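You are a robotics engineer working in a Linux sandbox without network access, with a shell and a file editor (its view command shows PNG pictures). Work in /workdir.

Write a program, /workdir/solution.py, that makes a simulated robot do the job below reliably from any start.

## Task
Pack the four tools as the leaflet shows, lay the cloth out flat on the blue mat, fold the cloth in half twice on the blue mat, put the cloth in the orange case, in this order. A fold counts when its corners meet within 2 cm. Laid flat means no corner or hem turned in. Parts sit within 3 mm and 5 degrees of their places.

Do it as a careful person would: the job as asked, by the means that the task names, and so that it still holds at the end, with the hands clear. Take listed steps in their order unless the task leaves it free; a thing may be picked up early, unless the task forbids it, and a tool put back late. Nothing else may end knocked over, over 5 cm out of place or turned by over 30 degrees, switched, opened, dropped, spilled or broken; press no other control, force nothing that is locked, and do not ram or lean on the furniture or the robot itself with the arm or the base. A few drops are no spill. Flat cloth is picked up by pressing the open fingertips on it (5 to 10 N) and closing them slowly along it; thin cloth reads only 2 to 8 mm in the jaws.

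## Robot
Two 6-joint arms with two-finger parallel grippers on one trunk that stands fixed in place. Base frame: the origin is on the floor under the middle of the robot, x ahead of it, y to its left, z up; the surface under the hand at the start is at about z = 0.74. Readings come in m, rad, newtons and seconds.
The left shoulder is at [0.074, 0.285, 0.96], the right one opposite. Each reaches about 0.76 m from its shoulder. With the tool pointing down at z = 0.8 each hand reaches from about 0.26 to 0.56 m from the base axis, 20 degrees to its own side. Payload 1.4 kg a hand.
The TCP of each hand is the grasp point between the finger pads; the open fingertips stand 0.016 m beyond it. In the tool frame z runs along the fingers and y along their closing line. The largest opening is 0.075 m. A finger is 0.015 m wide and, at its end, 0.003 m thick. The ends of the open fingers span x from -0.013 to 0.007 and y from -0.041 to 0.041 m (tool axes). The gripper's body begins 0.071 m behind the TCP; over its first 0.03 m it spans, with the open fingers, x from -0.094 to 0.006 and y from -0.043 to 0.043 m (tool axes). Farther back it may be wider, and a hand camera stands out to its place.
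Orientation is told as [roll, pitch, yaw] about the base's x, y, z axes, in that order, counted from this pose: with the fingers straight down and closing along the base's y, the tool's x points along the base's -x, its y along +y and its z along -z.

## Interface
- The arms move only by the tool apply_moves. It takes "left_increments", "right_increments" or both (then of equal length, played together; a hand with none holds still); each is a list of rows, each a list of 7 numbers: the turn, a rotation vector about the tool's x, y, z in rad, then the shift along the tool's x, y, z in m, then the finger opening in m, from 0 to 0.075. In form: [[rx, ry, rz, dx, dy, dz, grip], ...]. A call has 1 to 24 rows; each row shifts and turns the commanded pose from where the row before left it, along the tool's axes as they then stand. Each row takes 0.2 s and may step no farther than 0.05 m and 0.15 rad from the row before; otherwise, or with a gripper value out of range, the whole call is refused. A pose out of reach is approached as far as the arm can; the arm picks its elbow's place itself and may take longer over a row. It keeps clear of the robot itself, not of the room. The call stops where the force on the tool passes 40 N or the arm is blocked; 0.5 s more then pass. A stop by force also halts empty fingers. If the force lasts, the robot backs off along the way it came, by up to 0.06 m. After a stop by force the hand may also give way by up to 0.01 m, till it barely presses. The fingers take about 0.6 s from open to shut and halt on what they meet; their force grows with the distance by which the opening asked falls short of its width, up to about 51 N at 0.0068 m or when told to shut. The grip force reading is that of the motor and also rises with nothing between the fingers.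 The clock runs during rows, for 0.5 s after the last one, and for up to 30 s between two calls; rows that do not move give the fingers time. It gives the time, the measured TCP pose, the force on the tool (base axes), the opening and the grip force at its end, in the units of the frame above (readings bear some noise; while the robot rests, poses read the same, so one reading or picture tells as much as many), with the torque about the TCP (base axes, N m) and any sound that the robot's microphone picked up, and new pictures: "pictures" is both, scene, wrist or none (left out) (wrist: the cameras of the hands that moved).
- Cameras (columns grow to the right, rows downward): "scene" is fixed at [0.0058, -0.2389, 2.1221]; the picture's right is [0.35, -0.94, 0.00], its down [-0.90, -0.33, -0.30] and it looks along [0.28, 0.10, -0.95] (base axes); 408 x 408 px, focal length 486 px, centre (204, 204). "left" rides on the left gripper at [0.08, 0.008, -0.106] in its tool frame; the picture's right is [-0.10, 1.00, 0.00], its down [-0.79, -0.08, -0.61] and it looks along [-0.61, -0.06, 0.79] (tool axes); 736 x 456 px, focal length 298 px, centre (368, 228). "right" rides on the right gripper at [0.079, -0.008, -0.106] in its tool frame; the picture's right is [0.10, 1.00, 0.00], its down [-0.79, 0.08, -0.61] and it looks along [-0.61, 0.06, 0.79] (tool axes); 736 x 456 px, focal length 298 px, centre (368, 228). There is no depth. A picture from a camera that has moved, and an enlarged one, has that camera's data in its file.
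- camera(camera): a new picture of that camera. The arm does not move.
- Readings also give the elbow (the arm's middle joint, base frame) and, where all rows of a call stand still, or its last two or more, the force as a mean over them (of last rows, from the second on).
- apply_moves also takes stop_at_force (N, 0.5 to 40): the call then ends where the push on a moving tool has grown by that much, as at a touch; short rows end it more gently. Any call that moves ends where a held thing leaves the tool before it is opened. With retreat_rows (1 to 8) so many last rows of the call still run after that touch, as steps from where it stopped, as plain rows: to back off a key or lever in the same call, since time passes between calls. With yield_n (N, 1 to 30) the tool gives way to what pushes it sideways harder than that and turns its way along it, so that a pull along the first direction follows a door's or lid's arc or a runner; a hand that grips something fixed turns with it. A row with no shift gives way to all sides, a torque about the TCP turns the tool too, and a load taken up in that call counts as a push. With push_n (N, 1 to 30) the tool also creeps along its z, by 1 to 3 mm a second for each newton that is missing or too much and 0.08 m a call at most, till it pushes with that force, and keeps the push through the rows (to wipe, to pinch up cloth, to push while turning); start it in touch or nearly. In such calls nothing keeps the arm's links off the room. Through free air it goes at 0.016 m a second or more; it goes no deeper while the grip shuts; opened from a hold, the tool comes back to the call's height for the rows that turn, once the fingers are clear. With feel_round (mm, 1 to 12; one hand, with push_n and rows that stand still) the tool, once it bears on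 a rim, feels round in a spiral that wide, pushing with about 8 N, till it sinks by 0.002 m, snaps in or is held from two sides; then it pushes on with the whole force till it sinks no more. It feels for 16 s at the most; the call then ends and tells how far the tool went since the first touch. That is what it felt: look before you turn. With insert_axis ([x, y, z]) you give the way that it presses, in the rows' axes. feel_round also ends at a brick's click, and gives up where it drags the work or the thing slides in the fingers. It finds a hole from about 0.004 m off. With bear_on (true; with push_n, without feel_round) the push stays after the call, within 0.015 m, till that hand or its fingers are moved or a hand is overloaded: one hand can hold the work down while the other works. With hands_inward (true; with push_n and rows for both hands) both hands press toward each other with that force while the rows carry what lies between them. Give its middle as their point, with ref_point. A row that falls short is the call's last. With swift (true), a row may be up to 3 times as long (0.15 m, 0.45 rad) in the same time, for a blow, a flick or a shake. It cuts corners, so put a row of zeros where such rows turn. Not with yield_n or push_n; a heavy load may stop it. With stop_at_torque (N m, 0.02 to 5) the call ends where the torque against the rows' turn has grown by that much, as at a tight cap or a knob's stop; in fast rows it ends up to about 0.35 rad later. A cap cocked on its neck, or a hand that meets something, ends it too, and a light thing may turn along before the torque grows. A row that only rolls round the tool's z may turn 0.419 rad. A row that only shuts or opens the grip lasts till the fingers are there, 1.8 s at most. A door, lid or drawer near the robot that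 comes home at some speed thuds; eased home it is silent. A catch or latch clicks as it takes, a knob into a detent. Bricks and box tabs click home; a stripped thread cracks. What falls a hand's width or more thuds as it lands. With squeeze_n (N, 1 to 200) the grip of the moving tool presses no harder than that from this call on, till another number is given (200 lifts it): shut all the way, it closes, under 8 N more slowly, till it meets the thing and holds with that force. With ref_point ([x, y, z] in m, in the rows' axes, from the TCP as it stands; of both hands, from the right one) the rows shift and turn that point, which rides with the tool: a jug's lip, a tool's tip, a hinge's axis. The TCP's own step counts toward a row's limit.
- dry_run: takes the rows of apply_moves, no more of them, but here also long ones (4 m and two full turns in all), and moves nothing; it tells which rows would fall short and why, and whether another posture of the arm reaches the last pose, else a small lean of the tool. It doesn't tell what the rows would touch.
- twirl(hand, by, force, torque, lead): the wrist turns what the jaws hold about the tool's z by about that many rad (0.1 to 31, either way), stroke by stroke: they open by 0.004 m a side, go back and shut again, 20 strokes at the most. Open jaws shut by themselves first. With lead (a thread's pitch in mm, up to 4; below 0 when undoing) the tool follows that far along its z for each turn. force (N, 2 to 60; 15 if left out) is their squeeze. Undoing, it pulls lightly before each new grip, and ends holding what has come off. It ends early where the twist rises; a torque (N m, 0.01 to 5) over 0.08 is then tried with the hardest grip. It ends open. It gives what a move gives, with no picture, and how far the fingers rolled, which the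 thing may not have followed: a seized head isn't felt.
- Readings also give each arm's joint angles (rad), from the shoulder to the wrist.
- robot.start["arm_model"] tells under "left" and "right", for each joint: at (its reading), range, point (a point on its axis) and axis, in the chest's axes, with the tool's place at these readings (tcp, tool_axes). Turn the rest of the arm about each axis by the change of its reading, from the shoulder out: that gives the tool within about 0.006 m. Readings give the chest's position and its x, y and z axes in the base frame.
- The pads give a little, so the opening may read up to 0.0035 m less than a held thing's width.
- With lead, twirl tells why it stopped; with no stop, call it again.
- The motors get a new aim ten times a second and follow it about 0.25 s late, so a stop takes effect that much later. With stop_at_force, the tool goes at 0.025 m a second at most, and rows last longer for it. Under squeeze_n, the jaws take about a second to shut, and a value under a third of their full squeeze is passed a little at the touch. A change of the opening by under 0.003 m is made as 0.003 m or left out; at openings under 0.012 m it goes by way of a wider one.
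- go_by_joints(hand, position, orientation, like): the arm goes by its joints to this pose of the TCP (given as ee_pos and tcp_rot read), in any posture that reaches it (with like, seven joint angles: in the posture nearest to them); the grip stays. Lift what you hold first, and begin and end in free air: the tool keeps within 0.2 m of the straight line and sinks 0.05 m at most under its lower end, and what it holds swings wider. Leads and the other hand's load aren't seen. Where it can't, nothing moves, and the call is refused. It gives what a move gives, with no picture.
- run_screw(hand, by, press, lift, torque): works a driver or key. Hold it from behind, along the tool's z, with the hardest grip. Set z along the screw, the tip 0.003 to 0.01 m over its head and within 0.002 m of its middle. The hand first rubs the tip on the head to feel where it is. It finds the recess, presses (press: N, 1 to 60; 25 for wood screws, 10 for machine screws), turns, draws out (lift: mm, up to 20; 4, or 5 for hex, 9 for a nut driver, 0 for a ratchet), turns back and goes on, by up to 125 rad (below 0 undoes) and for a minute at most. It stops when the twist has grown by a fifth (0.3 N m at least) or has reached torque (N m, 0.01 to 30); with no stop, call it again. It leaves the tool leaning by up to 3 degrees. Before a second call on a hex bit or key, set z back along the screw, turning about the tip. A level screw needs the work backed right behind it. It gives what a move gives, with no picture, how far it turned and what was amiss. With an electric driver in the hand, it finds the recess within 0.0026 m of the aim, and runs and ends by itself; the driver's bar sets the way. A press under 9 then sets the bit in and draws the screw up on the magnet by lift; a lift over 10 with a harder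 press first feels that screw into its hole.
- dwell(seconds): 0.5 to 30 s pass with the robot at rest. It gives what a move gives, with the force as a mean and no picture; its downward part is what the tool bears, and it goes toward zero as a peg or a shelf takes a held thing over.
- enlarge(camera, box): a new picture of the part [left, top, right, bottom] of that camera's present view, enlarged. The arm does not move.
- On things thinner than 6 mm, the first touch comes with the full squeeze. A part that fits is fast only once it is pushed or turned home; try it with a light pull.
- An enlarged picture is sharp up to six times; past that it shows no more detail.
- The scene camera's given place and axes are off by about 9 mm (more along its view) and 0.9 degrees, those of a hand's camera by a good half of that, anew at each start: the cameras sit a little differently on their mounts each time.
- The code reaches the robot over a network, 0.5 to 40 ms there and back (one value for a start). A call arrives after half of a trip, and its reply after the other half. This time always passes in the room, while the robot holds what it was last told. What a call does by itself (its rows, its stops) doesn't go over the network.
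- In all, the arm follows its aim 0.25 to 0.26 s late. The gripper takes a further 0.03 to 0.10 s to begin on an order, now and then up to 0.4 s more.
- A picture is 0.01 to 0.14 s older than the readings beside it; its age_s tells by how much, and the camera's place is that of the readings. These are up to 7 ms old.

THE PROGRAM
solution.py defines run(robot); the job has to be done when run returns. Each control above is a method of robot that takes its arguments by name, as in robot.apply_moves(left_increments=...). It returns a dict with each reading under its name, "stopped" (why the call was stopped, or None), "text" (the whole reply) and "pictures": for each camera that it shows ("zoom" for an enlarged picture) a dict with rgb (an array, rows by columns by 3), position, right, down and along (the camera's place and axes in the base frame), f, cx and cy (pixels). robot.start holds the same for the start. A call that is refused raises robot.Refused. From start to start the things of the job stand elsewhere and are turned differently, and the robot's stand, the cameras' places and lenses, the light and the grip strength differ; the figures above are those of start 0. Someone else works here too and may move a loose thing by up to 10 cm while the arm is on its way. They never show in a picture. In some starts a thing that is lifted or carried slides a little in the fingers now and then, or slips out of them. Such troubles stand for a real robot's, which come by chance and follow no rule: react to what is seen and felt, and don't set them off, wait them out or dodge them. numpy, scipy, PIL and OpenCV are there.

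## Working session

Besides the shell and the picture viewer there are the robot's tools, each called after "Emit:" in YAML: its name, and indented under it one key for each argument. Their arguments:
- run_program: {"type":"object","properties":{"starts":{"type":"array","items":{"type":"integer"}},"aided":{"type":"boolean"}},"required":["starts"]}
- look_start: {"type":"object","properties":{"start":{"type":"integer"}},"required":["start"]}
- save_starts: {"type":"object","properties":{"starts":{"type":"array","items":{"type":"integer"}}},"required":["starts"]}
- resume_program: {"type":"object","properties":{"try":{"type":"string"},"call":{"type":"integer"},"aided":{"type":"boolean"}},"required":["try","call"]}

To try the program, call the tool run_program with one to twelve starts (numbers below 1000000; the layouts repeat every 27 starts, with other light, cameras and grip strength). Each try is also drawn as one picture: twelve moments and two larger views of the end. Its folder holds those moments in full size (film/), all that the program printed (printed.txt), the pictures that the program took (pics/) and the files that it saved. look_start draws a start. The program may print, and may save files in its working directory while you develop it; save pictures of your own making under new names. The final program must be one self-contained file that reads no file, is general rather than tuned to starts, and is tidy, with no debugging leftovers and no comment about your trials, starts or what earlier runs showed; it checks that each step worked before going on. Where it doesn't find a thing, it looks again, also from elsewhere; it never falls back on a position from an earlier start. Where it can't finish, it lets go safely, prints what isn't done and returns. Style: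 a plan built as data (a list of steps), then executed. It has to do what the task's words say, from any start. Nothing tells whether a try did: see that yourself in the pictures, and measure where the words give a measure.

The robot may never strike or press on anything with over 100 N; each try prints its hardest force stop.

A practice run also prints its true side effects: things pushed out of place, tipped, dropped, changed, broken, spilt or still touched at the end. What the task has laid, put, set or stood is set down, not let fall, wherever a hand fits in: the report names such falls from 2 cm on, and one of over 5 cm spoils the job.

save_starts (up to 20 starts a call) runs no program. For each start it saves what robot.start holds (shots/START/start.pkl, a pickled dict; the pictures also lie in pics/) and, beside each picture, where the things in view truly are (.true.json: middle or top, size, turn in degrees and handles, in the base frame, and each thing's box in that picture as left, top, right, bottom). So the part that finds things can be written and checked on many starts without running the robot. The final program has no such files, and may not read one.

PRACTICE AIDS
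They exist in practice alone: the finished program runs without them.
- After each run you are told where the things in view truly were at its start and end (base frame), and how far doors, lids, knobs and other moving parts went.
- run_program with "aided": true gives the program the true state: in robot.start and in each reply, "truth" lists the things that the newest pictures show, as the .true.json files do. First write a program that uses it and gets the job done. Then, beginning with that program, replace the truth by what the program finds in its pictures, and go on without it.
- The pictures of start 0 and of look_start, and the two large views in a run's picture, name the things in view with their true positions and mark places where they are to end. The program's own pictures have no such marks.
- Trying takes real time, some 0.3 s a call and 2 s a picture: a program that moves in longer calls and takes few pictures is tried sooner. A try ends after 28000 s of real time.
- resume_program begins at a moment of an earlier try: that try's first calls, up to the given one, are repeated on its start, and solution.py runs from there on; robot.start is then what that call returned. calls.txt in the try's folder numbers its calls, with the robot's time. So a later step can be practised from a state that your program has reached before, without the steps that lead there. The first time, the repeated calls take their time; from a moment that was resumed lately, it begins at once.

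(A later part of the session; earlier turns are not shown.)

View /workdir/dev/m1.png

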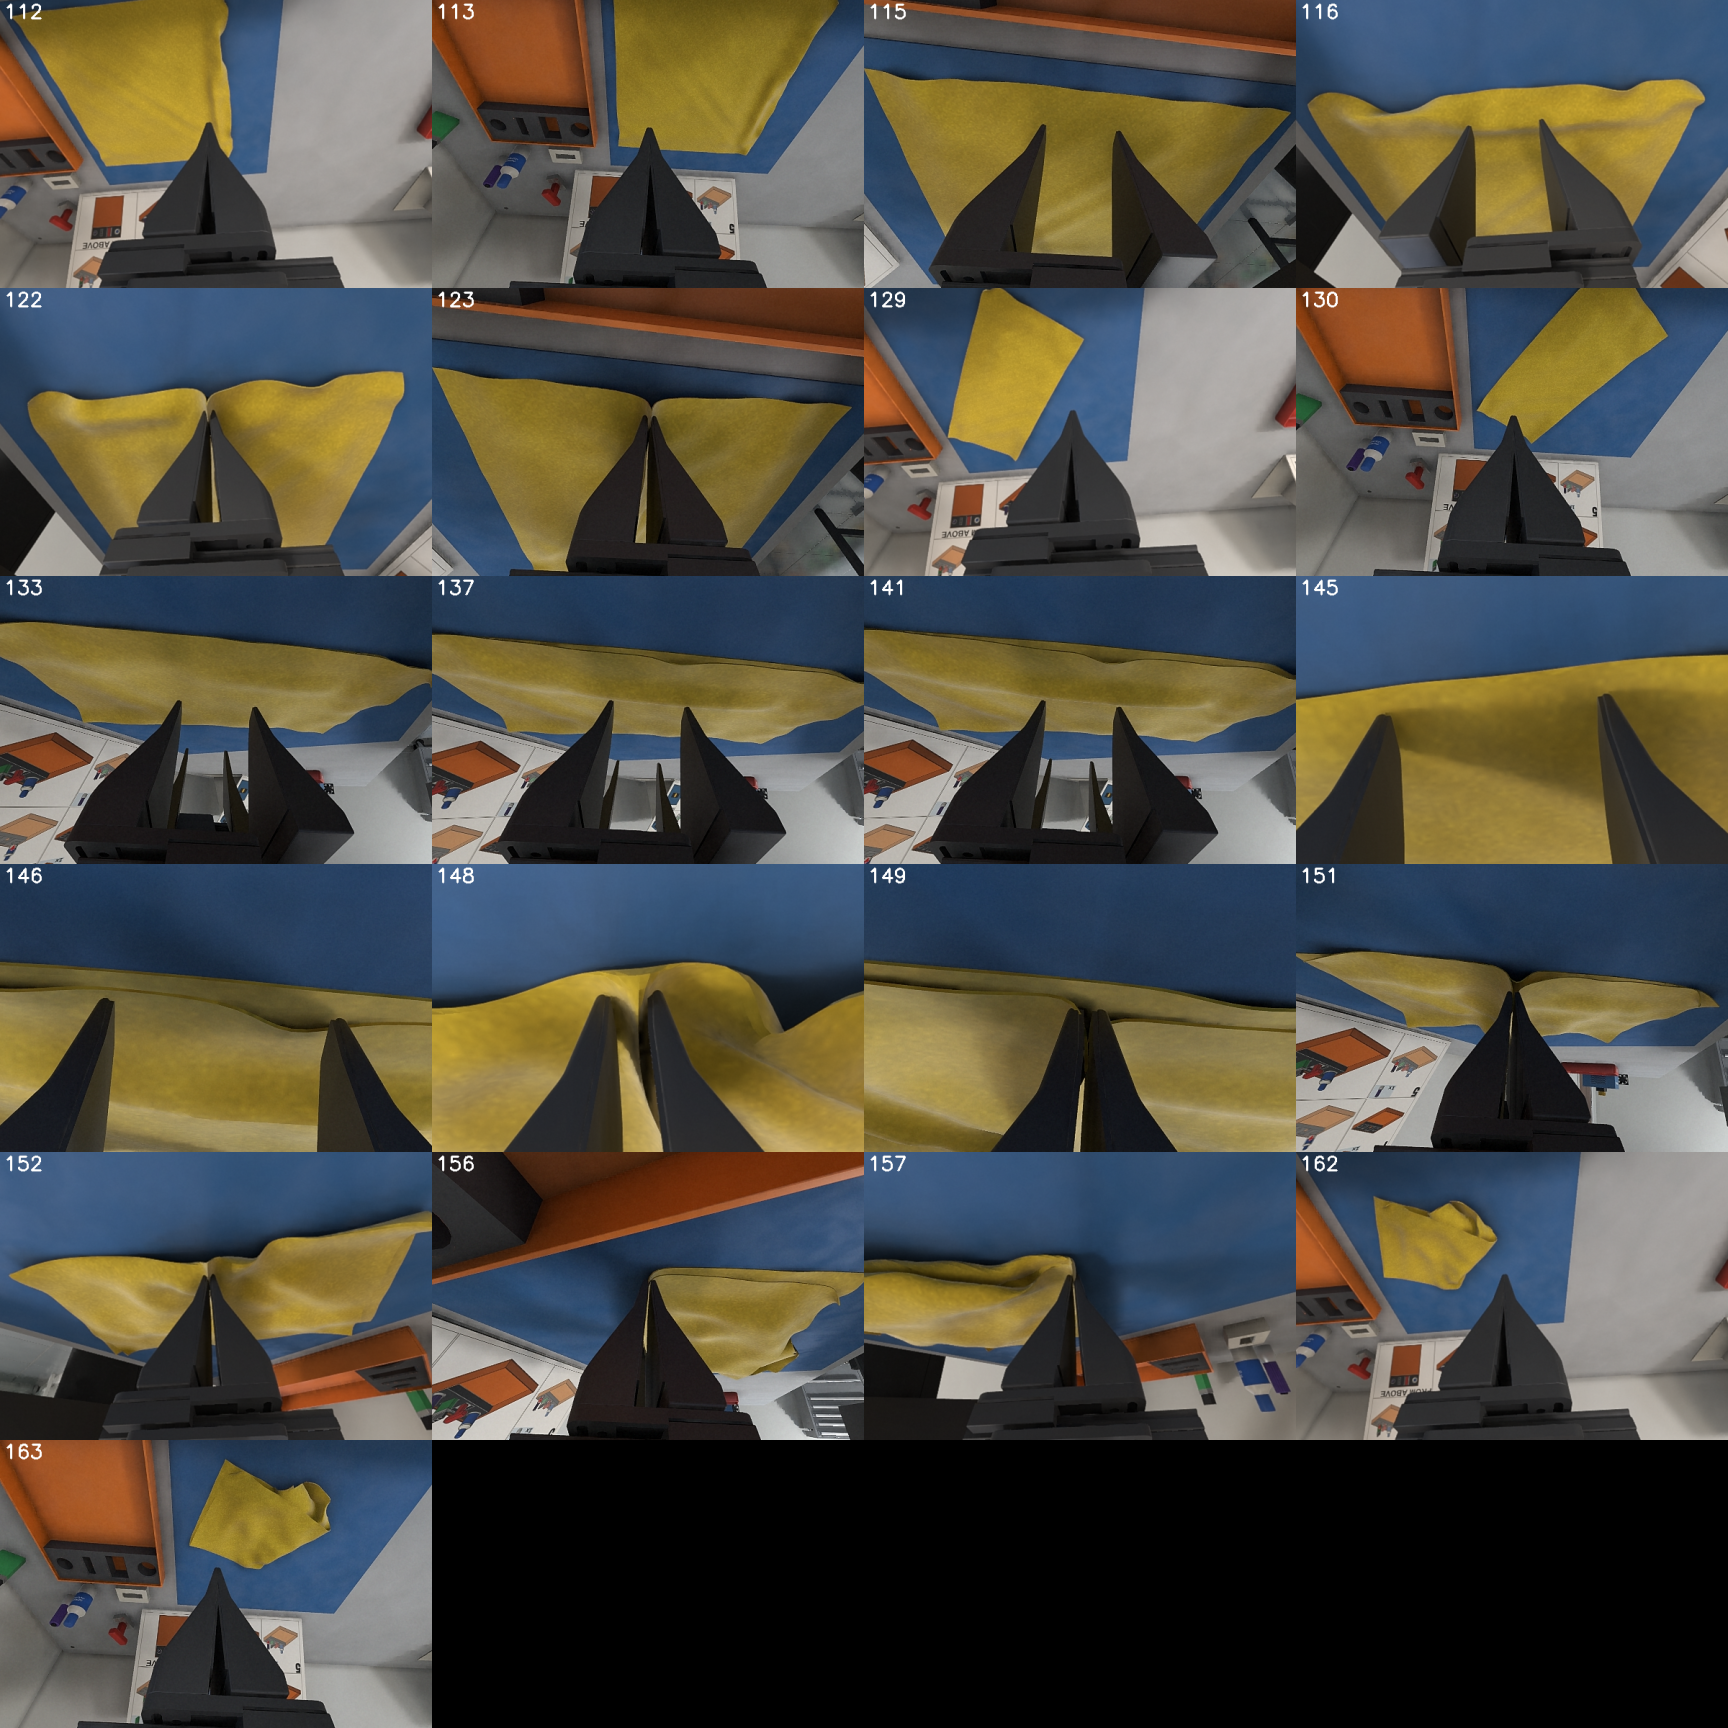

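```bash
cd /workdir/dev; cat src/20_vision.py; cat src/15_shapes.py; cat src/05_dbg.py; cat tools.py
```

```text
# ---------------------------------------------------------------- pictures

class View:
    """A picture with the best known pose of its camera."""

    def __init__(self, picture, gain=None):
        rgb = picture["rgb"].astype(np.float32)
        self.gain = white_balance(rgb) if gain is None else gain
        self.rgb = cv2.GaussianBlur(rgb * self.gain, (0, 0), 0.7)
        self.size = np.array(rgb.shape[1::-1])
        self.f = float(picture["f"])
        self.centre = np.array([picture["cx"], picture["cy"]], float) - 0.5
        self.p = np.array(picture["position"], float)
        self.R = Rotation.from_matrix(np.array([picture[k] for k in ("right", "down", "along")]).T).as_matrix()
        self.blocked = np.zeros(rgb.shape[:2], bool)

    def pixels(self, points):
        x = (np.asarray(points) - self.p) @ self.R
        return self.f * x[..., :2] / np.maximum(x[..., 2:], 1e-3) + self.centre

    def sight(self, pixels):
        """Lines of sight in the camera's axes, with a depth of one."""
        return at((np.asarray(pixels, float) - self.centre) / self.f, 1.0)

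    def on_level(self, pixels, z):
        rays = self.sight(pixels) @ self.R.T
        return self.p + rays * ((z - self.p[2]) / np.minimum(rays[..., 2], -1e-3))[..., None]

    def sample(self, image, pixels, outside=0.0):
        where = [pixels[..., 1], pixels[..., 0]]
        if image.ndim == 3:
            return np.stack([self.sample(image[..., k], pixels, outside) for k in range(image.shape[2])], -1)
        return ndimage.map_coordinates(image.view(np.uint8) if image.dtype == bool else image, where,
                                       output=np.float32, order=1, cval=outside)

    def free(self, pixels):
        return self.sample(self.blocked, pixels, 1.0) < 0.01

    def shadow(self, solids):
        """The mask of the pixels that convex solids cover."""
        mask = np.zeros(self.size[::-1], np.uint8)
        for solid in solids:
            depth = (solid - self.p) @ self.R[:, 2] - 0.005
            front, back = np.flatnonzero(depth > 0), np.flatnonzero(depth <= 0)
            cuts = [solid[i] + (solid[j] - solid[i]) * depth[i] / (depth[i] - depth[j]) for i in front for j in back]
            if len(front):
                corners = np.clip(self.pixels(np.vstack([solid[front]] + cuts)), -3e4, 3e4)
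                cv2.fillConvexPoly(mask, cv2.convexHull(np.round(corners).astype(np.int32)), 1)
        return mask > 0

    def shift(self, twist):
        self.p = self.p + twist[:3]
        self.R = exp_rot(twist[3:]) @ self.R


def white_balance(rgb):
    """Channel gains that make the table and the walls a neutral grey."""
    px = rgb[::4, ::4].reshape(-1, 3)
    px = px[(px.min(1) > 60) & (px.max(1) < 245)]
    gain = np.ones(3, np.float32)
    for spread in (0.3, 0.15):
        scaled = px * gain
        grey = px[np.ptp(scaled, axis=1) < spread * scaled.max(1)]
        if len(grey) > 50:
            gain = 1 / np.median(grey / grey.mean(1, keepdims=True), 0)
    return gain.astype(np.float32)


def contrast(a, b):
    return (a - b) / (a + b + 10)


def is_mat(rgb):
    r, g, b = np.moveaxis(rgb, -1, 0)
    return (contrast(b, r) > 0.22) & (contrast(g, r) > 0.09) & (b > 40)


def is_table(rgb):
    return (rgb.min(-1) > 62) & (np.ptp(rgb, axis=-1) < 0.22 * rgb.max(-1))


def is_cloth(rgb):
    r, g, b = np.moveaxis(rgb, -1, 0)
    return (contrast(g, b) > 0.2) & (g > 0.72 * r) & (g < 1.15 * r)


def is_yellowish(rgb):
    r, g, b = np.moveaxis(rgb, -1, 0)
    return (g > 1.5 * b) & (g > 0.6 * r)


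def is_orange(rgb):
    r, g, b = np.moveaxis(rgb, -1, 0)
    return (contrast(r, b) > 0.25) & (g < 0.7 * r) & (g - b > 0.14 * (r - b))


def grown(mask, pixels):
    """A mask grown by so many pixels, or shrunk if they are below zero."""
    size = 2 * int(round(abs(pixels))) + 1
    disc = cv2.getStructuringElement(cv2.MORPH_ELLIPSE, (size, size))
    return (cv2.dilate if pixels > 0 else cv2.erode)(mask.astype(np.uint8), disc) > 0


def patches(mask, least):
    """The connected patches of a mask with at least so many pixels, largest first."""
    count, labels, stats, _ = cv2.connectedComponentsWithStats(mask.astype(np.uint8))
    order = sorted(range(1, count), key=lambda i: -stats[i, 4])
    return [labels == i for i in order if stats[i, 4] >= least]


def outline(mask, step=1):
    """Outer boundary pixels of a mask and their outward normals."""
    contours, _ = cv2.findContours(mask.astype(np.uint8), cv2.RETR_EXTERNAL, cv2.CHAIN_APPROX_NONE)
    if not contours:
        return np.zeros((0, 2)), np.zeros((0, 2))
    points = np.vstack([c[::step, 0] for c in contours])
    soft = cv2.GaussianBlur(mask.astype(np.float32), (0, 0), 2.5)
    slope = np.dstack([cv2.Sobel(soft, cv2.CV_32F, 1, 0), cv2.Sobel(soft, cv2.CV_32F, 0, 1)])
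    return points.astype(float), -unit(slope[points[:, 1], points[:, 0]])


def steepest(profiles, offsets):
    """Where along each profile its values fall fastest, and by how much they fall there."""
    fall = profiles[:, :-1] - profiles[:, 1:]
    middles = (offsets[:-1] + offsets[1:]) / 2
    near = np.abs(middles - middles[fall.argmax(1)][:, None]) <= 4 * (offsets[1] - offsets[0])
    weights = np.maximum(fall - 0.3 * fall.max(1, keepdims=True), 0) * near
    return weights @ middles / (weights.sum(1) + 1e-9), (fall * near).sum(1)


def mat_border(view):
    """Pixels where the mat meets the bare table, and their outward normals."""
    mask = sum(patches(is_mat(view.rgb) & ~view.blocked, 600), np.zeros(view.blocked.shape, int))
    points, normals = outline(mask, 3)
    offsets = np.arange(-5, 5.1, 0.5)
    line = points[:, None] + offsets[:, None] * normals[:, None]
    colours = view.sample(view.rgb, line)
    good = is_table(colours[:, -3:].mean(1)) & view.free(line).all(1)
    shift, _ = steepest(colours[..., 2] - colours[..., 0], offsets)
    return (points + shift[:, None] * normals)[good], normals[good]


def border_on_table(view, border):
    points, normals = border
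    spots = view.on_level(points, MAT_Z)[:, :2]
    ahead = view.on_level(points + left_of(normals), MAT_Z)[:, :2]
    return spots, left_of(unit(ahead - spots))


def find_mat(views):
    """The mat's rough pose (x, y, yaw), or None if too little of its border is in view."""
    spots, normals = map(np.vstack, zip(*[border_on_table(v, mat_border(v)) for v in views]))
    near = norm(spots) < 1.0
    spots, normals = spots[near], normals[near]
    if len(spots) < 40:
        return None
    yaw = np.angle(np.exp(4j * np.arctan2(normals[:, 1], normals[:, 0])).sum()) / 4
    middle = []
    for axis, half in zip((along(yaw), left_of(along(yaw))), MAT_HALF):
        facing = normals @ axis
        votes = (spots @ axis - np.sign(facing) * half)[np.abs(facing) > 0.97]
        if len(votes) < 15:
            return None
        support = (np.abs(votes - votes[:, None]) < 0.02).sum(1)
        middle.append(np.median(votes[np.abs(votes - votes[support.argmax()]) < 0.05]))
    return np.r_[place((0, 0, yaw), middle), yaw]


def line_misfit(view, sights, starts, ends):
    """Distances (px) of lines of sight from projected edges, and their slopes by the camera's twist."""
    plane = np.cross(starts - view.p, ends - view.p)
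    scale = view.f / norm((plane @ view.R)[:, :2])
    rays = sights @ view.R.T
    slopes = np.hstack([np.cross(rays, ends - starts), np.cross(rays, plane)])
    return (plane * rays).sum(1) * scale, slopes * scale[:, None]


def register(view, mat, spread):
    """Move a view's camera till the mat's border fits; spread is the covariance of its pose before.

    Returns the information matrix and the gradient that the border gives, or None.
    """
    border = mat_border(view)
    if len(border[0]) < 25:
        return None
    corners = at(place(mat, rectangle(MAT_HALF)), MAT_Z)
    outward = -left_of(unit(np.roll(corners, -1, 0) - corners)[:, :2])
    sights = view.sight(border[0])
    prior, moved, before = np.linalg.inv(spread), np.zeros(6), (view.p, view.R)
    first = 3 * view.f * np.sqrt(np.trace(spread[3:, 3:]))
    for scale in np.r_[np.geomspace(max(first / 2, 2), 1, 8), 1, 1]:
        spots, normals = border_on_table(view, border)
        side = (normals @ outward.T).argmax(1)
        misfit, slopes = line_misfit(view, sights, corners[side], corners[(side + 1) % 4])
        weights = ((normals * outward[side]).sum(1) > 0.9) / (1 + (misfit / scale) ** 2) ** 2 / (1.5 * scale) ** 2
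        information, gradient = slopes.T @ (slopes * weights[:, None]), slopes.T @ (weights * misfit)
        step = -np.linalg.solve(information + prior, gradient + prior @ moved)
        view.shift(step)
        moved += step
    if (np.abs(misfit) < 1).sum() < max(25, 0.4 * len(misfit)) or moved @ prior @ moved > 60:
        view.p, view.R = before
        return None
    return information, gradient + information @ step


# ------------------------------------------------------------------ shapes

def box(xs, ys, zs):
    return np.array([[x, y, z] for x in xs for y in ys for z in zs], float)


# Cross-sections of a finger: z, least x, greatest x, thickness.
FINGER = ((0.016, -0.007, 0.008, 0.003), (0.0, -0.013, 0.008, 0.006), (-0.02, -0.030, 0.008, 0.012),
          (-0.036, -0.055, 0.008, 0.019), (-0.048, -0.094, 0.008, 0.024), (-0.064, -0.094, 0.008, 0.028))
HAND_BODY = [box((-0.094, 0.004), (-0.045, 0.045), (-0.058, -0.075)),
             box((-0.090, 0.000), (-0.043, 0.043), (-0.075, -0.098)),
             box((-0.075, -0.013), (-0.031, 0.031), (-0.098, -0.200))]
HAND_CAMERA = [box((-0.020, 0.080), (-0.012, 0.012), (-0.115, -0.130)),
               box((0.070, 0.104), (-0.022, 0.022), (-0.103, -0.138))]
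HAND_BALLS = np.array([[0, 0, 0.004, 0.013], [-0.008, 0, -0.018, 0.018], [-0.02, 0, -0.042, 0.026],
                       [-0.048, 0, -0.05, 0.02], [-0.078, 0.02, -0.056, 0.016], [-0.078, -0.02, -0.056, 0.016],
                       [-0.044, 0, -0.125, 0.034], [-0.044, 0, -0.16, 0.038], [0.087, 0, -0.12, 0.024]]
                      + [[x, 0, -0.122, 0.014] for x in (0, 0.028, 0.056)]
                      + [[x, y, -0.078, 0.024] for x in (-0.076, -0.045, -0.012) for y in (-0.024, 0.024)])
WRIST_BALLS = np.array([[-0.039, 0, 0, 0.046], [0, 0, 0, 0.038], [0, 0, 0.04, 0.035]]
                       + [[x, y, 0.07, 0.024] for x, y in ((0.016, 0), (-0.016, 0), (0, 0.016), (0, -0.016))])
BALL_RADII = np.r_[HAND_BALLS[:, 3], WRIST_BALLS[:, 3], [0.05] * 13]
HAND_CORNERS = np.vstack([box((-0.094, 0.008), (-0.05, 0.05), (-0.05,)), HAND_CAMERA[1]])
PLATFORM = box((-0.155, 0.155), (-0.47, 0.47), (0.79, 0.865))
LATTICE = np.array([np.einsum("i,j,k->ijk", [1 - a, a], [1 - b, b], [1 - c, c]).ravel()
                    for a, b, c in box(np.linspace(0, 1, 4), (0, 0.5, 1), (0, 0.5, 1))])


def finger_solids(opening):
    solids = []
    for side in (-1, 1):
        rings = [box((low, high), (side * opening / 2, side * (opening / 2 + thick)), (z,))
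                 for z, low, high, thick in FINGER]
        solids += [np.stack(pair, 1).reshape(8, 3) for pair in zip(rings, rings[1:])]
    return solids


@functools.lru_cache(maxsize=None)
def hand_points(opening_mm):
    return np.vstack([LATTICE @ solid for solid in finger_solids(opening_mm / 1000) + HAND_BODY + HAND_CAMERA])


def carried(points, p, R):
    """Points given in the tool frame, at one tool pose or at each of many."""
    return points @ R.swapaxes(-1, -2) + p[..., None, :]


def link_balls(p, R, joints, axes):
    """Centres of the balls that cover an arm from its fingertips to its shoulder."""
    _, upper, elbow, fore, wrist, _ = np.moveaxis(joints, -2, 0)
    down, side = (wrist - fore) / WRIST, axes[..., 3, :]
    return np.concatenate([carried(HAND_BALLS[:, :3], p, R),
                           carried(WRIST_BALLS[:, :3], wrist, np.stack([down, side, np.cross(down, side)], -1)),
                           np.linspace(fore, elbow, 8, axis=-2), np.linspace(elbow, upper, 6, axis=-2)[..., 1:, :]], -2)


def ball_gap(first, second, radii):
    """The least gap between two sets of balls, given the sums of their radii."""
    first, second = first.astype(np.float32), second.astype(np.float32)
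    squares = (first ** 2).sum(-1)[..., None] + (second ** 2).sum(-1)[..., None, :] - 2 * first @ second.swapaxes(-1, -2)
    return (np.sqrt(np.abs(squares)) - np.float32(radii)).min((-1, -2))


class Block:
    """An upright obstacle: a box at pose (x, y, yaw), rounded by radius; its -x face may lean back."""

    def __init__(self, pose, half, top, bottom=TABLE_Z, radius=0.0, lean=0.0):
        self.pose, self.half, self.top, self.bottom = np.array(pose, float), np.array(half, float), top, bottom
        self.radius, self.lean = radius, lean

    def distance(self, points):
        local = (points[..., :2] - self.pose[:2]) @ rot_z(self.pose[2])[:2, :2]
        z = points[..., 2]
        beyond = np.abs(local) - self.half
        if self.lean:
            face = (-self.half[0] - local[..., 0]) * np.cos(self.lean) + (z - self.bottom) * np.sin(self.lean)
            beyond[..., 0] = np.maximum(beyond[..., 0], face)
        flat = norm(np.maximum(beyond, 0)) + np.minimum(beyond.max(-1), 0) - self.radius
        rise = np.maximum(z - self.top, self.bottom - z)
        return np.hypot(np.maximum(flat, 0), np.maximum(rise, 0)) + np.minimum(np.maximum(flat, rise), 0)



BODY = [Block((0, 0, 0), (0.155, 0.47), 0.865, 0.79), Block((0, 0, 0), (0.11, 0.17), 1.05, 0.79)]

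np.set_printoptions(legacy='1.25',suppress=True,linewidth=200)
import pickle as _pickle, time as _time, json as _json
def _freeze(o):
    if isinstance(o,dict): return {k:_freeze(v) for k,v in o.items()}
    if type(o) in(list,tuple): return type(o)(_freeze(v) for v in o)
    if globals().get(type(o).__name__) is type(o) and hasattr(o,'__dict__'): return {'__cls__':type(o).__name__,**_freeze(vars(o))}
    return o
def _thaw(o):
    if isinstance(o,dict):
        d={k:_thaw(v) for k,v in o.items()}
        if '__cls__' in d:
            c=globals()[d.pop('__cls__')];x=c.__new__(c);vars(x).update(d);return x
        return d
    if type(o) in(list,tuple): return type(o)(_thaw(v) for v in o)
    return o
class _Proxy:
    def __init__(s,r): s._r=r; s.start=r.start; s.Refused=r.Refused
    def __getattr__(s,n):
        f=getattr(s._r,n)
        def g(**k):
            t=_time.time(); r=f(**k); DBG.n+=1; DBG.real+=_time.time()-t
            if r.get('truth'):
                for x in r['truth']: DBG.truth[x['name']]=x
            if 'time_s' in r: DBG.t=r['time_s']
            odd=[f'{a}: {r[a]}' for a in r if 'out of reach' in a or 'sound' in a or 'heard' in a]
            if r.get('stopped'): odd.append('STOP '+r['stopped'])
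            if odd and n!='dry_run': DBG.log('!!',*odd)
            return r
        return g
class _Dbg:
    f=None;n=0;t=0;real=0;truth={};k=0;t0=_time.time()
    def start(s,rig):
        s.rig=rig; s.raw=rig.robot; s.scene=getattr(s,'scene',None) or rig.robot.start['pictures']['scene']; rig.robot=_Proxy(rig.robot); s.f=open('dbg.txt','w')
        for x in rig.robot.start.get('truth') or []: s.truth[x['name']]=x
    def log(s,*a):
        print(f'[{s.n} {s.t:.0f}s {_time.time()-s.t0:.0f}r]',*a,file=s.f,flush=True)
    def view(s,hand,v,pic):
        a=s.rig.arms.get(hand)
        d=dict(hand=hand,n=s.n,p=v.p,R=v.R,f=v.f,centre=v.centre,gain=v.gain,mat=s.rig.mat,truth=dict(s.truth))
        if a: d.update(pose=a.pose,lens=a.lens(),opening=a.opening,q=a.q,model=a.model,poses={h:(b.pose,b.opening) for h,b in s.rig.arms.items()})
        _pickle.dump(d,open(f'v{s.n:04d}.pkl','wb')); v.n=s.n
    def cloth(s,tag):
        c=s.truth.get('cloth')
        if c: s.log('cloth',tag,(np.array(c['own_corners'])*1000).round().astype(int).tolist(),c['lies_open'],c['top_z'])
    def image(s,name,im):
        cv2.imwrite(f'd{s.n:04d}_{name}.jpg',np.clip(im,0,255).astype(np.uint8)[...,::-1] if im.ndim==3 else np.clip(im,0,255).astype(np.uint8),[cv2.IMWRITE_JPEG_QUALITY,90])
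    def dump(s,name,obj): _pickle.dump(_freeze(obj),open(f'{name}{s.n:04d}.pkl','wb'))
    def checkpoint(s,**extra):
        s.rig.robot.dwell(seconds=0.5)
        st=dict(arms={h:vars(a) for h,a in s.rig.arms.items()},rig={k:v for k,v in vars(s.rig).items() if k not in('robot','arms','reply')},n=s.n,t=s.t,extra=extra,truth=s.truth,scene=dict(position=s.scene['position']))
        _pickle.dump(_freeze(st),open(f'state{s.n:04d}.pkl','wb')); s.log('checkpoint',s.n,*extra)
    def resume(s,robot,path):
        st=_thaw(_pickle.load(open(path,'rb')));rig=Rig.__new__(Rig);vars(rig).update(st['rig']);rig.robot=robot;rig.jammed=False;rig.arms={}
        for h,d in st['arms'].items(): rig.arms[h]=Arm.__new__(Arm);rig.arms[h].adrift=False;vars(rig.arms[h]).update(d)
        s.truth=st['truth'];s.n=st['n'];s.scene=st['scene'];s.start(rig)
        return rig,st['extra']
DBG=_Dbg()

def _guard(f):
    def run(robot):
        try: f(robot)
        except Exception as e:
            import traceback;DBG.log(traceback.format_exc());print('EXC',repr(e)[:100],[x.lineno for x in traceback.extract_tb(e.__traceback__)])
    return run
def where(e):
    import traceback;return [f'{x.name}:{x.lineno}' for x in traceback.extract_tb(e.__traceback__)][1:]
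import glob,pickle,json,os,re,sys
from sol import *
from mont import mont
np.set_printoptions(precision=3,suppress=True,linewidth=160)
def rundir(r): return r if r.startswith('/') else '/workdir/runs/'+r.replace('_s','_start').replace('starttart','start')
def picfile(run,n):
    ns=viewnums(run);f=sorted(glob.glob(f'{rundir(run)}/pics/*.png'),key=lambda x:int(os.path.basename(x).split('_')[0]));return f[len(f)-len(ns)+ns.index(n)]
def viewnums(run): return sorted(int(x[-8:-4]) for x in glob.glob(f'{rundir(run)}/v????.pkl'))
def raw(run,n): return cv2.imread(picfile(run,n))
def getview(run,n):
    d=pickle.load(open(f'{rundir(run)}/v{n:04d}.pkl','rb'));f=picfile(run,n);j=json.load(open(f[:-4]+'.json'));j['rgb']=cv2.imread(f)[:,:,::-1]
    v=View(j,d['gain']);v.p,v.R=d['p'],d['R'];v.d=d;v.n=n
    return v
def show(ims,cols,name='m1',scale=1):
    o=mont([np.clip(i,0,255).astype(np.uint8) for i in ims],cols)
    if scale!=1: o=cv2.resize(o,None,fx=scale,fy=scale,interpolation=cv2.INTER_AREA if scale<1 else cv2.INTER_CUBIC)
    cv2.imwrite(f'/workdir/dev/{name}.png',o)
def ortho(v,x0,x1,y0,y1,z,res):
    X,Y=np.meshgrid(np.arange(x1,x0,-res),np.arange(y1,y0,-res),indexing='ij')
    return v.sample(v.rgb,v.pixels(at(np.dstack([X,Y]),z)))[...,::-1].copy()
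def fit(im,w=736,h=456):
    s=min(w/im.shape[1],h/im.shape[0]);im=cv2.resize(im,None,fx=s,fy=s,interpolation=cv2.INTER_AREA if s<1 else cv2.INTER_CUBIC)
    return cv2.copyMakeBorder(im,0,max(0,h-im.shape[0]),0,max(0,w-im.shape[1]),0)[:h,:w]
def checkpoints(run): return sorted(int(x[-8:-4]) for x in glob.glob(f'{rundir(run)}/state????.pkl'))
def topview(run,n,c=None,half=0.26,res=0.0013,z=0.745):
    v=getview(run,n);t=v.d['truth'].get('cloth');c=v.d['mat'] if c is None else c
    im=np.ascontiguousarray(ortho(v,c[0]-half,c[0]+half,c[1]-half,c[1]+half,z,res))
    if t:
        for k,p in enumerate(t['own_corners']): u=(int((c[1]+half-p[1])/res),int((c[0]+half-p[0])/res));cv2.circle(im,u,2,(0,0,255),-1);cv2.putText(im,str(k),u,0,0.5,(0,0,255),1)
    cv2.putText(im,f'{run[-7:]} {n}',(2,14),0,0.5,(255,255,255),1);return im
def log(run,pat='.',skip='register|travel|viewp|settle',w=190):
    for l in open(rundir(run)+'/dbg.txt').read().splitlines():
        if re.search(pat,l) and not re.search(skip,l):
            l=re.sub(r'\[(\d+) \d+s \d+r\]',r'\1',l).replace(', ',' ').replace("'",'').replace('stopped in row','').replace('; the commanded pose is now the measured one','');l=re.sub(r' +',' ',l);l=re.sub(r'(?<!\d)0\.','.',l);print(l[:w])
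DBG.dump=lambda *a:None
DBG.log=lambda *a:None
def fullview(run,n):
    v=getview(run,n);d=v.d;h=d['hand'];sol=[]
    for k,((p,R),o) in d['poses'].items():
        sol+=[s@R.T+p for s in finger_solids(o)+HAND_BODY+HAND_CAMERA*(k!=h)]
    v.blocked=grown(v.shadow(sol+[PLATFORM]),v.f/45);return v
def drawsheet(run,S,n,c=None,half=0.26,res=0.0019,corners=True):
    c=S.middle if c is None else c;im=topview(run,n,c,half,res)
    px=lambda p:np.round(np.c_[(c[1]+half-np.atleast_2d(p)[:,1])/res,(c[0]+half-np.atleast_2d(p)[:,0])/res]).astype(np.int32)
    cv2.polylines(im,[px(S.rim)],True,(0,0,0),1)
    for u in px(S.hidden) if len(S.hidden) else []: cv2.circle(im,tuple(u),1,(255,0,255))
    for k in S.corners() if corners else []:
        u=px(k.point)[0];good=k.flaw<1;cv2.circle(im,tuple(u),4,(0,255,0) if good else (255,255,255),1)
        if k.flaw<2: cv2.putText(im,f'{k.flaw:.1f}',tuple(u+[4,12]),0,0.4,(255,255,255),1)
        if good:
            for s in k.stretches: cv2.line(im,tuple(u),tuple(px(s[-1])[0]),(0,255,0),1)
    return im
def sheets(run): return sorted(int(x[-8:-4]) for x in glob.glob(f'{rundir(run)}/sheet????.pkl'))
def sheetpic(run,n,half=0.26,res=0.0019,k=-1):
    d=pickle.load(open(f'{rundir(run)}/sheet{n:04d}.pkl','rb'));V=[fullview(run,i) for i in d['views']]
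    return drawsheet(run,Sheet(V),d['views'][k],half=half,res=res)
def finalsheets(run):
    S=sheets(run);C=checkpoints(run);return [S[0] if len(S)<2 or S[1]-S[0]>6 else S[1]]+[max(s for s in S if s<c) for c in C]
def seqpics(run,n=8,half=0.26,res=0.0024):
    ims=[]
    for s in finalsheets(run)[:n]:
        try: ims.append(sheetpic(run,s,half,res))
        except Exception as e: print(run,s,e)
    return ims+[ims[0]*0]*(n-len(ims))
def brief(run):
    o=[]
    for l in open(rundir(run)+'/dbg.txt'):
        if not l.startswith('['): continue
        n=l[1:].split()[0];l=l.split('] ',1)[-1].strip()
        if l.startswith('PINCH'): o.append('P'+''.join(m[0]+('+' if float(m[1])>0.0006 else '-') for m in re.findall(r"'(l|r)\w+': \(([\d.]+)",l)))
        elif l.startswith('hem'): o.append(l[4:])
        elif l.startswith('span'): o.append(l[:9])
        elif l.startswith('TROUB'): o.append(l[8:].split('[')[0])
        elif l.startswith('checkp'): o.append(f'|{n}|')
        elif l.startswith('!!'): o.append('!'+('slip' if 'left the tool' in l else 'arm' if 'other arm' in l else 'far' if 'out of reach' in l else l[3:60]))
    print(run[-7:],' '.join(o))
def brief(run):
    o=[]
    for l in open(rundir(run)+'/dbg.txt'):
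        if not l.startswith('['): continue
        n=l[1:].split()[0];l=l.split('] ',1)[-1].strip()
        if l.startswith('PINCH'): o.append('P'+''.join(m[0]+('+' if float(m[1])>0.0006 else '-') for m in re.findall(r"'(l|r)\w+': \(([\d.]+)",l)))
        elif l.startswith('edge ['): o.append('E'+('+' if l.endswith(' 1.0') else '-'))
        elif l.startswith('apex'): o.append('apex'+l.split()[1][1:])
        elif l.startswith('cloth rel'): o.append('r'+l.split()[-2][1:])
        elif l.startswith('cloth stro'): o.append('s'+l.split()[-2][1:])
        elif l.startswith('TROUB'): o.append(l[8:].split('[')[0].replace('the ',''))
        elif l.startswith('checkp'): o.append(f'|{n}|')
        elif l.startswith('FLAT'): o.append('FLAT')
        elif l.startswith('!!'): o.append('!'+('slip' if 'left the tool' in l else 'arm' if 'other arm' in l else 'far' if 'out of reach' in l else l[3:60]))
    print(run[-7:],' '.join(o))
def runs(k): return sorted((os.path.basename(x) for x in glob.glob(f'/workdir/runs/{k:03d}_*')),key=lambda x:int(x.split('start')[1]))
def seg(r,a,b,w=200,skip='register|viewp|settle|travel'):
    print('---',r)
    for l in open(rundir(r)+'/dbg.txt').read().splitlines():
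        m=re.match(r'\[(\d+) \d+s \d+r\] (.*)',l)
        if m and a<=int(m[1])<=b and not re.match(skip,m[2]):
            print(m[1],re.sub(r'(?<!\d)0\.','.',re.sub(' +',' ',m[2].replace(', ',' ').replace("'",'')))[:w])
```

```bash
cd /workdir/dev; cat src/10_geometry.py; cat build.py; cat mock.py
```

```text
"""Pack the service case, spread the cloth, fold it twice and put it in the case."""
import functools
import itertools
import re

import cv2
import numpy as np
from scipy import ndimage, optimize
from scipy.spatial import cKDTree
from scipy.spatial.transform import Rotation

TABLE_Z = 0.740
MAT_Z = 0.742
MAT_HALF = np.array([0.200, 0.205])
OPEN = 0.075
TIP = 0.016
UP = np.array([0.0, 0.0, 1.0])
SIDE = {"left": 1, "right": -1}
OTHER = {"left": "right", "right": "left"}


class Trouble(Exception):
    """A step did not have the wanted result."""


# ---------------------------------------------------------------- geometry

DOWN = np.diag([-1.0, 1.0, -1.0])


def rot(axis, angle):
    """The rotation about the x, y or z axis (0, 1, 2) by an angle, or one for each of many angles."""
    i, j = (axis + 1) % 3, (axis + 2) % 3
    R = np.zeros(np.shape(angle) + (3, 3))
    R[..., axis, axis] = 1
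    R[..., i, i] = R[..., j, j] = np.cos(angle)
    R[..., j, i], R[..., i, j] = np.sin(angle), -np.sin(angle)
    return R


rot_x, rot_y, rot_z = (functools.partial(rot, axis) for axis in range(3))


def exp_rot(v):
    return cv2.Rodrigues(np.array(v, float))[0]


def log_rot(R):
    return Rotation.from_matrix(R).as_rotvec()


def aim(heading=0.0, tilt=0.0, bank=0.0, spin=0.0):
    """Tool axes with the fingers' wide side to a heading, tilted from the vertical toward it and banked to its left."""
    return rot_z(heading) @ rot_y(-np.asarray(tilt)) @ rot_x(bank) @ rot_z(spin) @ DOWN


def attitude(R):
    """The heading, tilt and bank of tool axes."""
    M = R @ DOWN
    return np.array([bearing(M[:, 0]), np.arcsin(np.clip(M[2, 0], -1, 1)), np.arctan2(M[2, 1], M[2, 2])])


def turned(R, v):
    return (R @ np.asarray(v)[..., None])[..., 0]


def parts(v):
    """The components of a vector or of many vectors, one by one."""
    return np.moveaxis(np.asarray(v, float), -1, 0)


def norm(v):
    return np.linalg.norm(v, axis=-1)


def unit(v):
    v = np.asarray(v, float)
    return v / (norm(v)[..., None] + 1e-12)


def at(xy, z):
    """The point or points xy at the height z."""
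    xy = np.asarray(xy, float)[..., :2]
    return np.concatenate([xy, np.broadcast_to(np.asarray(z, float)[..., None], xy.shape[:-1] + (1,))], -1)


def bearing(v):
    return np.arctan2(*parts(v)[1::-1])


def along(angle):
    return np.stack([np.cos(angle), np.sin(angle)], -1)


def left_of(v):
    return np.stack([-v[..., 1], v[..., 0]], -1)


def wrap(angle, period=2 * np.pi):
    return (angle + period / 2) % period - period / 2


def place(pose, points):
    """Points of a thing that stands at pose = (x, y, yaw), in the base frame."""
    points = np.asarray(points, float)
    n = points.shape[-1]
    return points @ rot_z(pose[2])[:n, :n].T + np.array([pose[0], pose[1], 0.0])[:n]


def rectangle(half):
    return np.array([[-1, -1], [1, -1], [1, 1], [-1, 1]]) * np.asarray(half)


def minimise(cost, seeds, spread, rounds=5, count=100):
    """Search at random around the best so far; cost rates many candidates at once. Gives the best one."""
    draw = np.random.default_rng(0).standard_normal
    tried = np.array(seeds, float)
    for shrink in np.geomspace(1, 0.12, rounds):
        best = tried[np.argsort(cost(tried))[:4]]
        around = best[np.arange(count) % len(best)]
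        tried = np.concatenate([best, around + shrink * np.asarray(spread) * draw(around.shape)])
    return tried[np.argmin(cost(tried))]


# -------------------------------------------------------------- kinematics

JOINT_LOW = np.array([-2.583, -1.536, 0.035, -1.536, 0.035, -2.059])
JOINT_HIGH = np.array([3.019, 2.059, 3.054, 1.536, 3.107, 2.059])
UPPER_ARM, FOREARM, WRIST = 0.264, np.array([0.245, 0.0, 0.06]), 0.074
WRIST_TO_TCP = np.array([0.044, 0.0, 0.1663])


def shoulder(hand):
    return np.array([0.06, 0.3 * SIDE[hand], 0.96])


def forward(hand, q):
    """TCP position, tool axes, and a point on and the direction of each joint's axis, of one posture or many."""
    s, q = SIDE[hand], parts(q)
    R = rot_z(-s * q[0])
    points, axes = [np.broadcast_to(shoulder(hand), R.shape[:-1])], [-s * R[..., 2]]
    for link, turn in (([0.02, 0, 0], q[1]), ([0, 0, UPPER_ARM], q[2] - np.pi / 2), (FOREARM, q[3] - np.pi / 2)):
        points.append(points[-1] + R @ link)
        axes.append(R[..., 1])
        R = R @ rot_y(turn)
    points += [points[-1] - WRIST * R[..., 2]] * 2
    axes.append(s * R[..., 0])
    R = R @ rot_x(s * (q[4] - np.pi / 2))
    axes.append(s * R[..., 2])
    R = R @ rot_z(s * q[5]) @ DOWN
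    return points[-1] + R @ WRIST_TO_TCP, R, np.stack(points, -2), np.stack(axes, -2)


def inverse(hand, p, R):
    """Elbow-up joint angles for one tool pose or many; one that is too far gets an overstretched elbow."""
    s = SIDE[hand]
    w = p - R @ WRIST_TO_TCP - shoulder(hand)
    heading = bearing(w)
    M = rot_z(-heading) @ R @ DOWN
    pitch = np.arctan2(M[..., 0, 2], M[..., 2, 2])
    x = norm(w[..., :2]) - 0.02 + WRIST * np.sin(pitch)
    z = w[..., 2] + WRIST * np.cos(pitch)
    fore = norm(FOREARM)
    wanted = (x * x + z * z - UPPER_ARM ** 2 - fore ** 2) / (2 * UPPER_ARM * fore)
    c = np.clip(wanted, -1, 1)
    bend = np.arccos(c)
    lift = np.arctan2(x, z) - np.arctan2(fore * np.sin(bend), UPPER_ARM + fore * c)
    elbow = bend + np.arctan2(FOREARM[2], FOREARM[0]) + c - wanted
    return np.stack([-s * heading, lift, elbow, pitch + np.pi - lift - elbow,
                     np.pi / 2 - s * np.arcsin(np.clip(M[..., 1, 2], -1, 1)),
                     s * np.arctan2(M[..., 1, 0], M[..., 1, 1])], -1)


def joint_room(q):
    """How far a posture is from the nearest joint limit and from the stretched elbow."""
    return np.minimum(np.minimum(q - JOINT_LOW, JOINT_HIGH - q).min(-1), (q[..., 2] - 0.40) / 2)


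def gravity_torque(hand, q):
    p, R, points, axes = forward(hand, q)
    base, upper, elbow, fore, wrist, _ = np.moveaxis(points, -2, 0)
    centres = np.stack([base, (upper + elbow) / 2, (elbow + fore) / 2, wrist, wrist + 0.03 * R[..., 2],
                        p + R @ [-0.035, 0, -0.1]], -2)
    borne = np.triu(np.ones((6, 6))) * -9.81 * np.array([0, 1.2, 1.0, 0.45, 0.4, 0.7])
    lever = borne @ centres - points * borne.sum(1)[:, None]
    return lever[..., 1] * axes[..., 0] - lever[..., 0] * axes[..., 1]


import sys,glob,re
args=[a for a in sys.argv[1:] if not a.startswith('-')]
final='--final' in sys.argv
parts=[p for p in sorted(glob.glob('/workdir/dev/src/*.py')) if '05_dbg' not in p]
src=''.join(open(p).read() for p in parts)
if final: src=''.join(l for l in src.splitlines(True) if not l.rstrip().endswith('#dbg')).rstrip()+'\n'
else:
    src=src.replace('\nTABLE_Z =','\n'+open('/workdir/dev/src/05_dbg.py').read()+'\nTABLE_Z =',1)
    open('/workdir/dev/sol.py','w').write(src)
    for a in args: src+='\n'+open('/workdir/dev/'+a).read()
if not final and '--lib' not in sys.argv: src+='\nrun=_guard(run)\n'
compile(src,'solution.py','exec')
if '--lib' not in sys.argv: open('/workdir/solution.py','w').write(src)
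"""Kinematic stand-in: perfect tracking, flat-shaded pictures. Only for catching slips in the code."""
import sys,os,pickle,glob,json,runpy,time,copy
import numpy as np,cv2
from scipy.spatial.transform import Rotation
import sol as S
def truths(n):
    T={}
    for f in glob.glob(f'/workdir/shots/{n}/pics/*.true.json'):
        j=json.load(open(f));j=j if isinstance(j,list) else j.get('things',j)
        for x in j: T[x['name']]=x
    m=T['blue mat']['top']
    T.setdefault('case leaflet',dict(name='case leaflet',centre=[m[0]+0.34,m[1],0.87],yaw=-90))
    T.setdefault('service case',dict(name='service case',centre=[m[0]-0.035,m[1]-0.335,0.758],yaw=-90))
    return T
class Refused(Exception): pass
class Mock:
    Refused=Refused
    def __init__(s,n,aided=True):
        s.start=pickle.load(open(f'/workdir/shots/{n}/start.pkl','rb'));s.T=truths(n);s.t=0;s.aided=aided
        s.arm={h:S.Arm(h,s.start) for h in S.SIDE};s.cmd={h:s.arm[h].reading for h in S.SIDE};s.w={h:0.075 for h in S.SIDE};s.extra=None
        if aided: s.start['truth']=list(s.T.values())
    def pose(s,h):
        p,R=s.cmd[h];a=s.arm[h]
        if len(getattr(s,'held',{}))==2 and s.w['left']==s.w['right']==0:
            d=s.cmd[S.OTHER[h]][0]-p;p=p+S.unit(d)*max(S.norm(d)-0.29,0)/2
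        q=S.inverse(h,p,R)
        for _ in range(4):
            tp,tR,pts,ax=a.true_pose(q);tip=tp+0.016*tR[:,2]
            if tip[2]>=0.7415: break
            J=np.cross(ax,tip-pts)[:,2];q=q+J/S.STIFFNESS*(0.742-tip[2])/(J*J/S.STIFFNESS).sum()
        return S.forward(h,q)[:2]
    def reply(s):
        r=dict(stopped=None,time_s=s.t,text='',pictures={})
        if s.aided: r['truth']=list(s.T.values())
        for h in s.cmd:
            p,R=s.pose(h);q=S.inverse(h,p,R)
            r.update({h+'_ee_pos':list(p),h+'_tcp_rot':list(Rotation.from_matrix(R@S.DOWN).as_euler('xyz')),h+'_contact_force':[0,0,0],h+'_opening':max(s.w[h],0.002),h+'_grip_force':0,h+'_wrist_torque':[0,0,0],h+'_joint angles':list(np.insert(q,2,0))})
        return r
    def apply_moves(s,left_increments=None,right_increments=None,**k):
        if left_increments and right_increments: assert len(left_increments)==len(right_increments)
        f=3 if k.get('swift') else 1
        for h,rows in(('left',left_increments),('right',right_increments)):
            if rows is None: continue
            assert 1<=len(rows)<=24;json.dumps(rows);json.dumps(k)
            for r in rows:
                assert S.norm(np.array(r[:3]))<=0.15*f and S.norm(np.array(r[3:6]))<=0.05*f and 0<=r[6]<=0.075,r
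                p,R=s.cmd[h];s.cmd[h]=(p+R@r[3:6],R@S.exp_rot(r[:3]));s.w[h]=r[6]
                if S.joint_room(S.inverse(h,*s.cmd[h]))<-0.01: print('MOCK: out of reach',h,np.round(s.cmd[h][0],3))
        s.cloth()
        s.t+=0.5+0.2*len(left_increments or right_increments)
        return s.reply()
    def cloth(s):
        r=s.reply();[a.read(r) for a in s.arm.values()];tip={h:s.arm[h].tip for h in S.SIDE};st=s.__dict__.setdefault('held',{})
        if 'cloth' not in s.T or os.environ.get('RECT'): return
        def put(c): s.T['cloth']=dict(s.T['cloth'],own_corners=S.at(np.array(c),0.744).tolist())
        C=np.array(s.T['cloth']['own_corners'])[:,:2];gone=[h for h in st if s.w[h]>0]
        for h in S.SIDE:
            if s.w[h]==0 and tip[h][2]<0.76 and h not in st: st[h]=[tip[h],0]
            if h in st: st[h][1]=max(st[h][1],tip[h][2]);s.top=max(getattr(s,'top',0),tip[h][2])
        if list(st)==['left'] and s.w['left']==0 and st['left'][1]>1.1 and tip['left'][2]<0.8: put(tip['left'][:2]+[[0,0],[-0.03,-0.27],[-0.1,-0.31],[-0.14,-0.24]]) if not getattr(s,'drawn',0) else 0;s.drawn=1
        if len(st)==2 and 0.002<s.w['left']<0.005: pass
        if s.w["left"]==s.w["right"]==0.07 and tip['left'][2]<0.75: put((C.min(0)+C.max(0))/2+S.rectangle([0.154,0.154]))
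        if gone:
            mid=sum(tip[h] for h in gone)[:2]/len(gone);d=mid-sum(st[h][0] for h in gone)[:2]/len(gone);lo,hi=C.min(0),C.max(0);c=(lo+hi)/2
            ln=S.unit((tip['left']-tip['right'])[:2]);rect=lambda m,w,hf:put(S.place([*m,S.bearing(w)],S.rectangle(hf)))
            if gone==['right'] and 'left' in st and st['left'][1]>1.1 and st['right'][1]>0.9:
                put([tip['left'][:2],tip['right'][:2],*[(tip['left']+tip['right'])[:2]/2+[0.2,e] for e in(0,0.001)]]);del st['right'];return
            if len(gone)==2 and st['left'][1]>1.0: put(mid+S.rectangle([0.145,0.154])+[0.135 if mid[0]<0.4 else -0.135,0])
            elif len(gone)==2 and st['left'][1]<0.8: pass
            elif len(gone)==2 and st['left'][1]>0.9: w=-S.left_of(ln);rect(mid-0.065*w,w,[0.077,0.154 if S.norm(tip['left']-tip['right'])>0.2 else 0.077])
            elif gone==['right'] and st['right'][1]>0.9: put(np.array(s.T['service case']['centre'][:2])+[-0.037,0]+S.rectangle([0.075,0.075]))
            st.clear()
    def go_by_joints(s,hand,position,orientation,like=None):
        s.cmd[hand]=(np.array(position),Rotation.from_euler('xyz',orientation).as_matrix()@S.DOWN);return s.reply()
    def dry_run(s,**k): json.dumps(k);return dict(text='ok')
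    def dwell(s,seconds): s.t+=seconds;return s.reply()
    def render(s,h,win=None):
        if h=='scene': return s.start['pictures']['scene']
        a=s.arm[h];a.read(s.reply());p,R,_=a.camera(a.q,a.travel);f,cx,cy=297.6,368,228
        if win is not None: k=736/(win[2]-win[0]);f,cx,cy=f*k,(cx-win[0])*k,(cy-win[1])*k
        pic=dict(rgb=np.full((456,736,3),150,np.uint8),f=f,cx=cx,cy=cy,position=p,right=R[:,0],down=R[:,1],along=R[:,2]);v=S.View(pic,1.0);im=pic['rgb']
        im[v.shadow([S.at(S.rectangle(S.MAT_HALF)+s.T['blue mat']['top'][:2],S.MAT_Z)])]=(40,90,160)
        if 'cloth' in s.T: im[v.shadow([np.array(s.T['cloth']['own_corners'])])]=(200,180,40)
        if s.w[h]==0 and 0.76<a.tip[2]<0.78: im[v.shadow([S.at(a.tip[:2]+S.rectangle([0.02,0.02]),S.MAT_Z)])]=(40,90,160)
        if s.extra: s.extra(v,im)
        im[v.shadow(a.solids(False))]=50
        return pic
    def camera(s,camera): return dict(pictures={camera:s.render(camera)})
    def enlarge(s,camera,box): return dict(pictures={'zoom':s.render(camera,box)})
def mock_of(n):
    if ':' not in n: return Mock(int(n))
    r,c=n.split(':');m=Mock(int(r.split('start')[1]));st=pickle.load(open(f'/workdir/runs/{r}/state{int(c):04d}.pkl','rb'));m.T.update(st['truth'])
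    for h,d in st['arms'].items(): m.cmd[h]=d['command'];m.w[h]=d['grip'];m.arm[h].model=d['model'];m.start[h+'_ee_pos']=d['reading'][0]
    if os.environ.get('RECT'): x0,x1,y0,y1=map(float,os.environ['RECT'].split(','));m.T['cloth']=dict(m.T['cloth'],own_corners=[[x0,y0,.744],[x1,y0,.744],[x1,y1,.744],[x0,y1,.744]])
    m.start['time_s']=m.t=st.get('t',0);m.start['truth']=list(m.T.values());return m
if __name__=='__main__':
    os.makedirs('/tmp/mock',exist_ok=True);os.chdir('/tmp/mock')
    for n in sys.argv[1:]:
        for f in glob.glob('/tmp/mock/*'): os.remove(f)
        t=time.time();m=mock_of(n);runpy.run_path('/workdir/solution.py')['run'](m);print(n,'sim',round(m.t),'cpu',round(time.time()-t))
```

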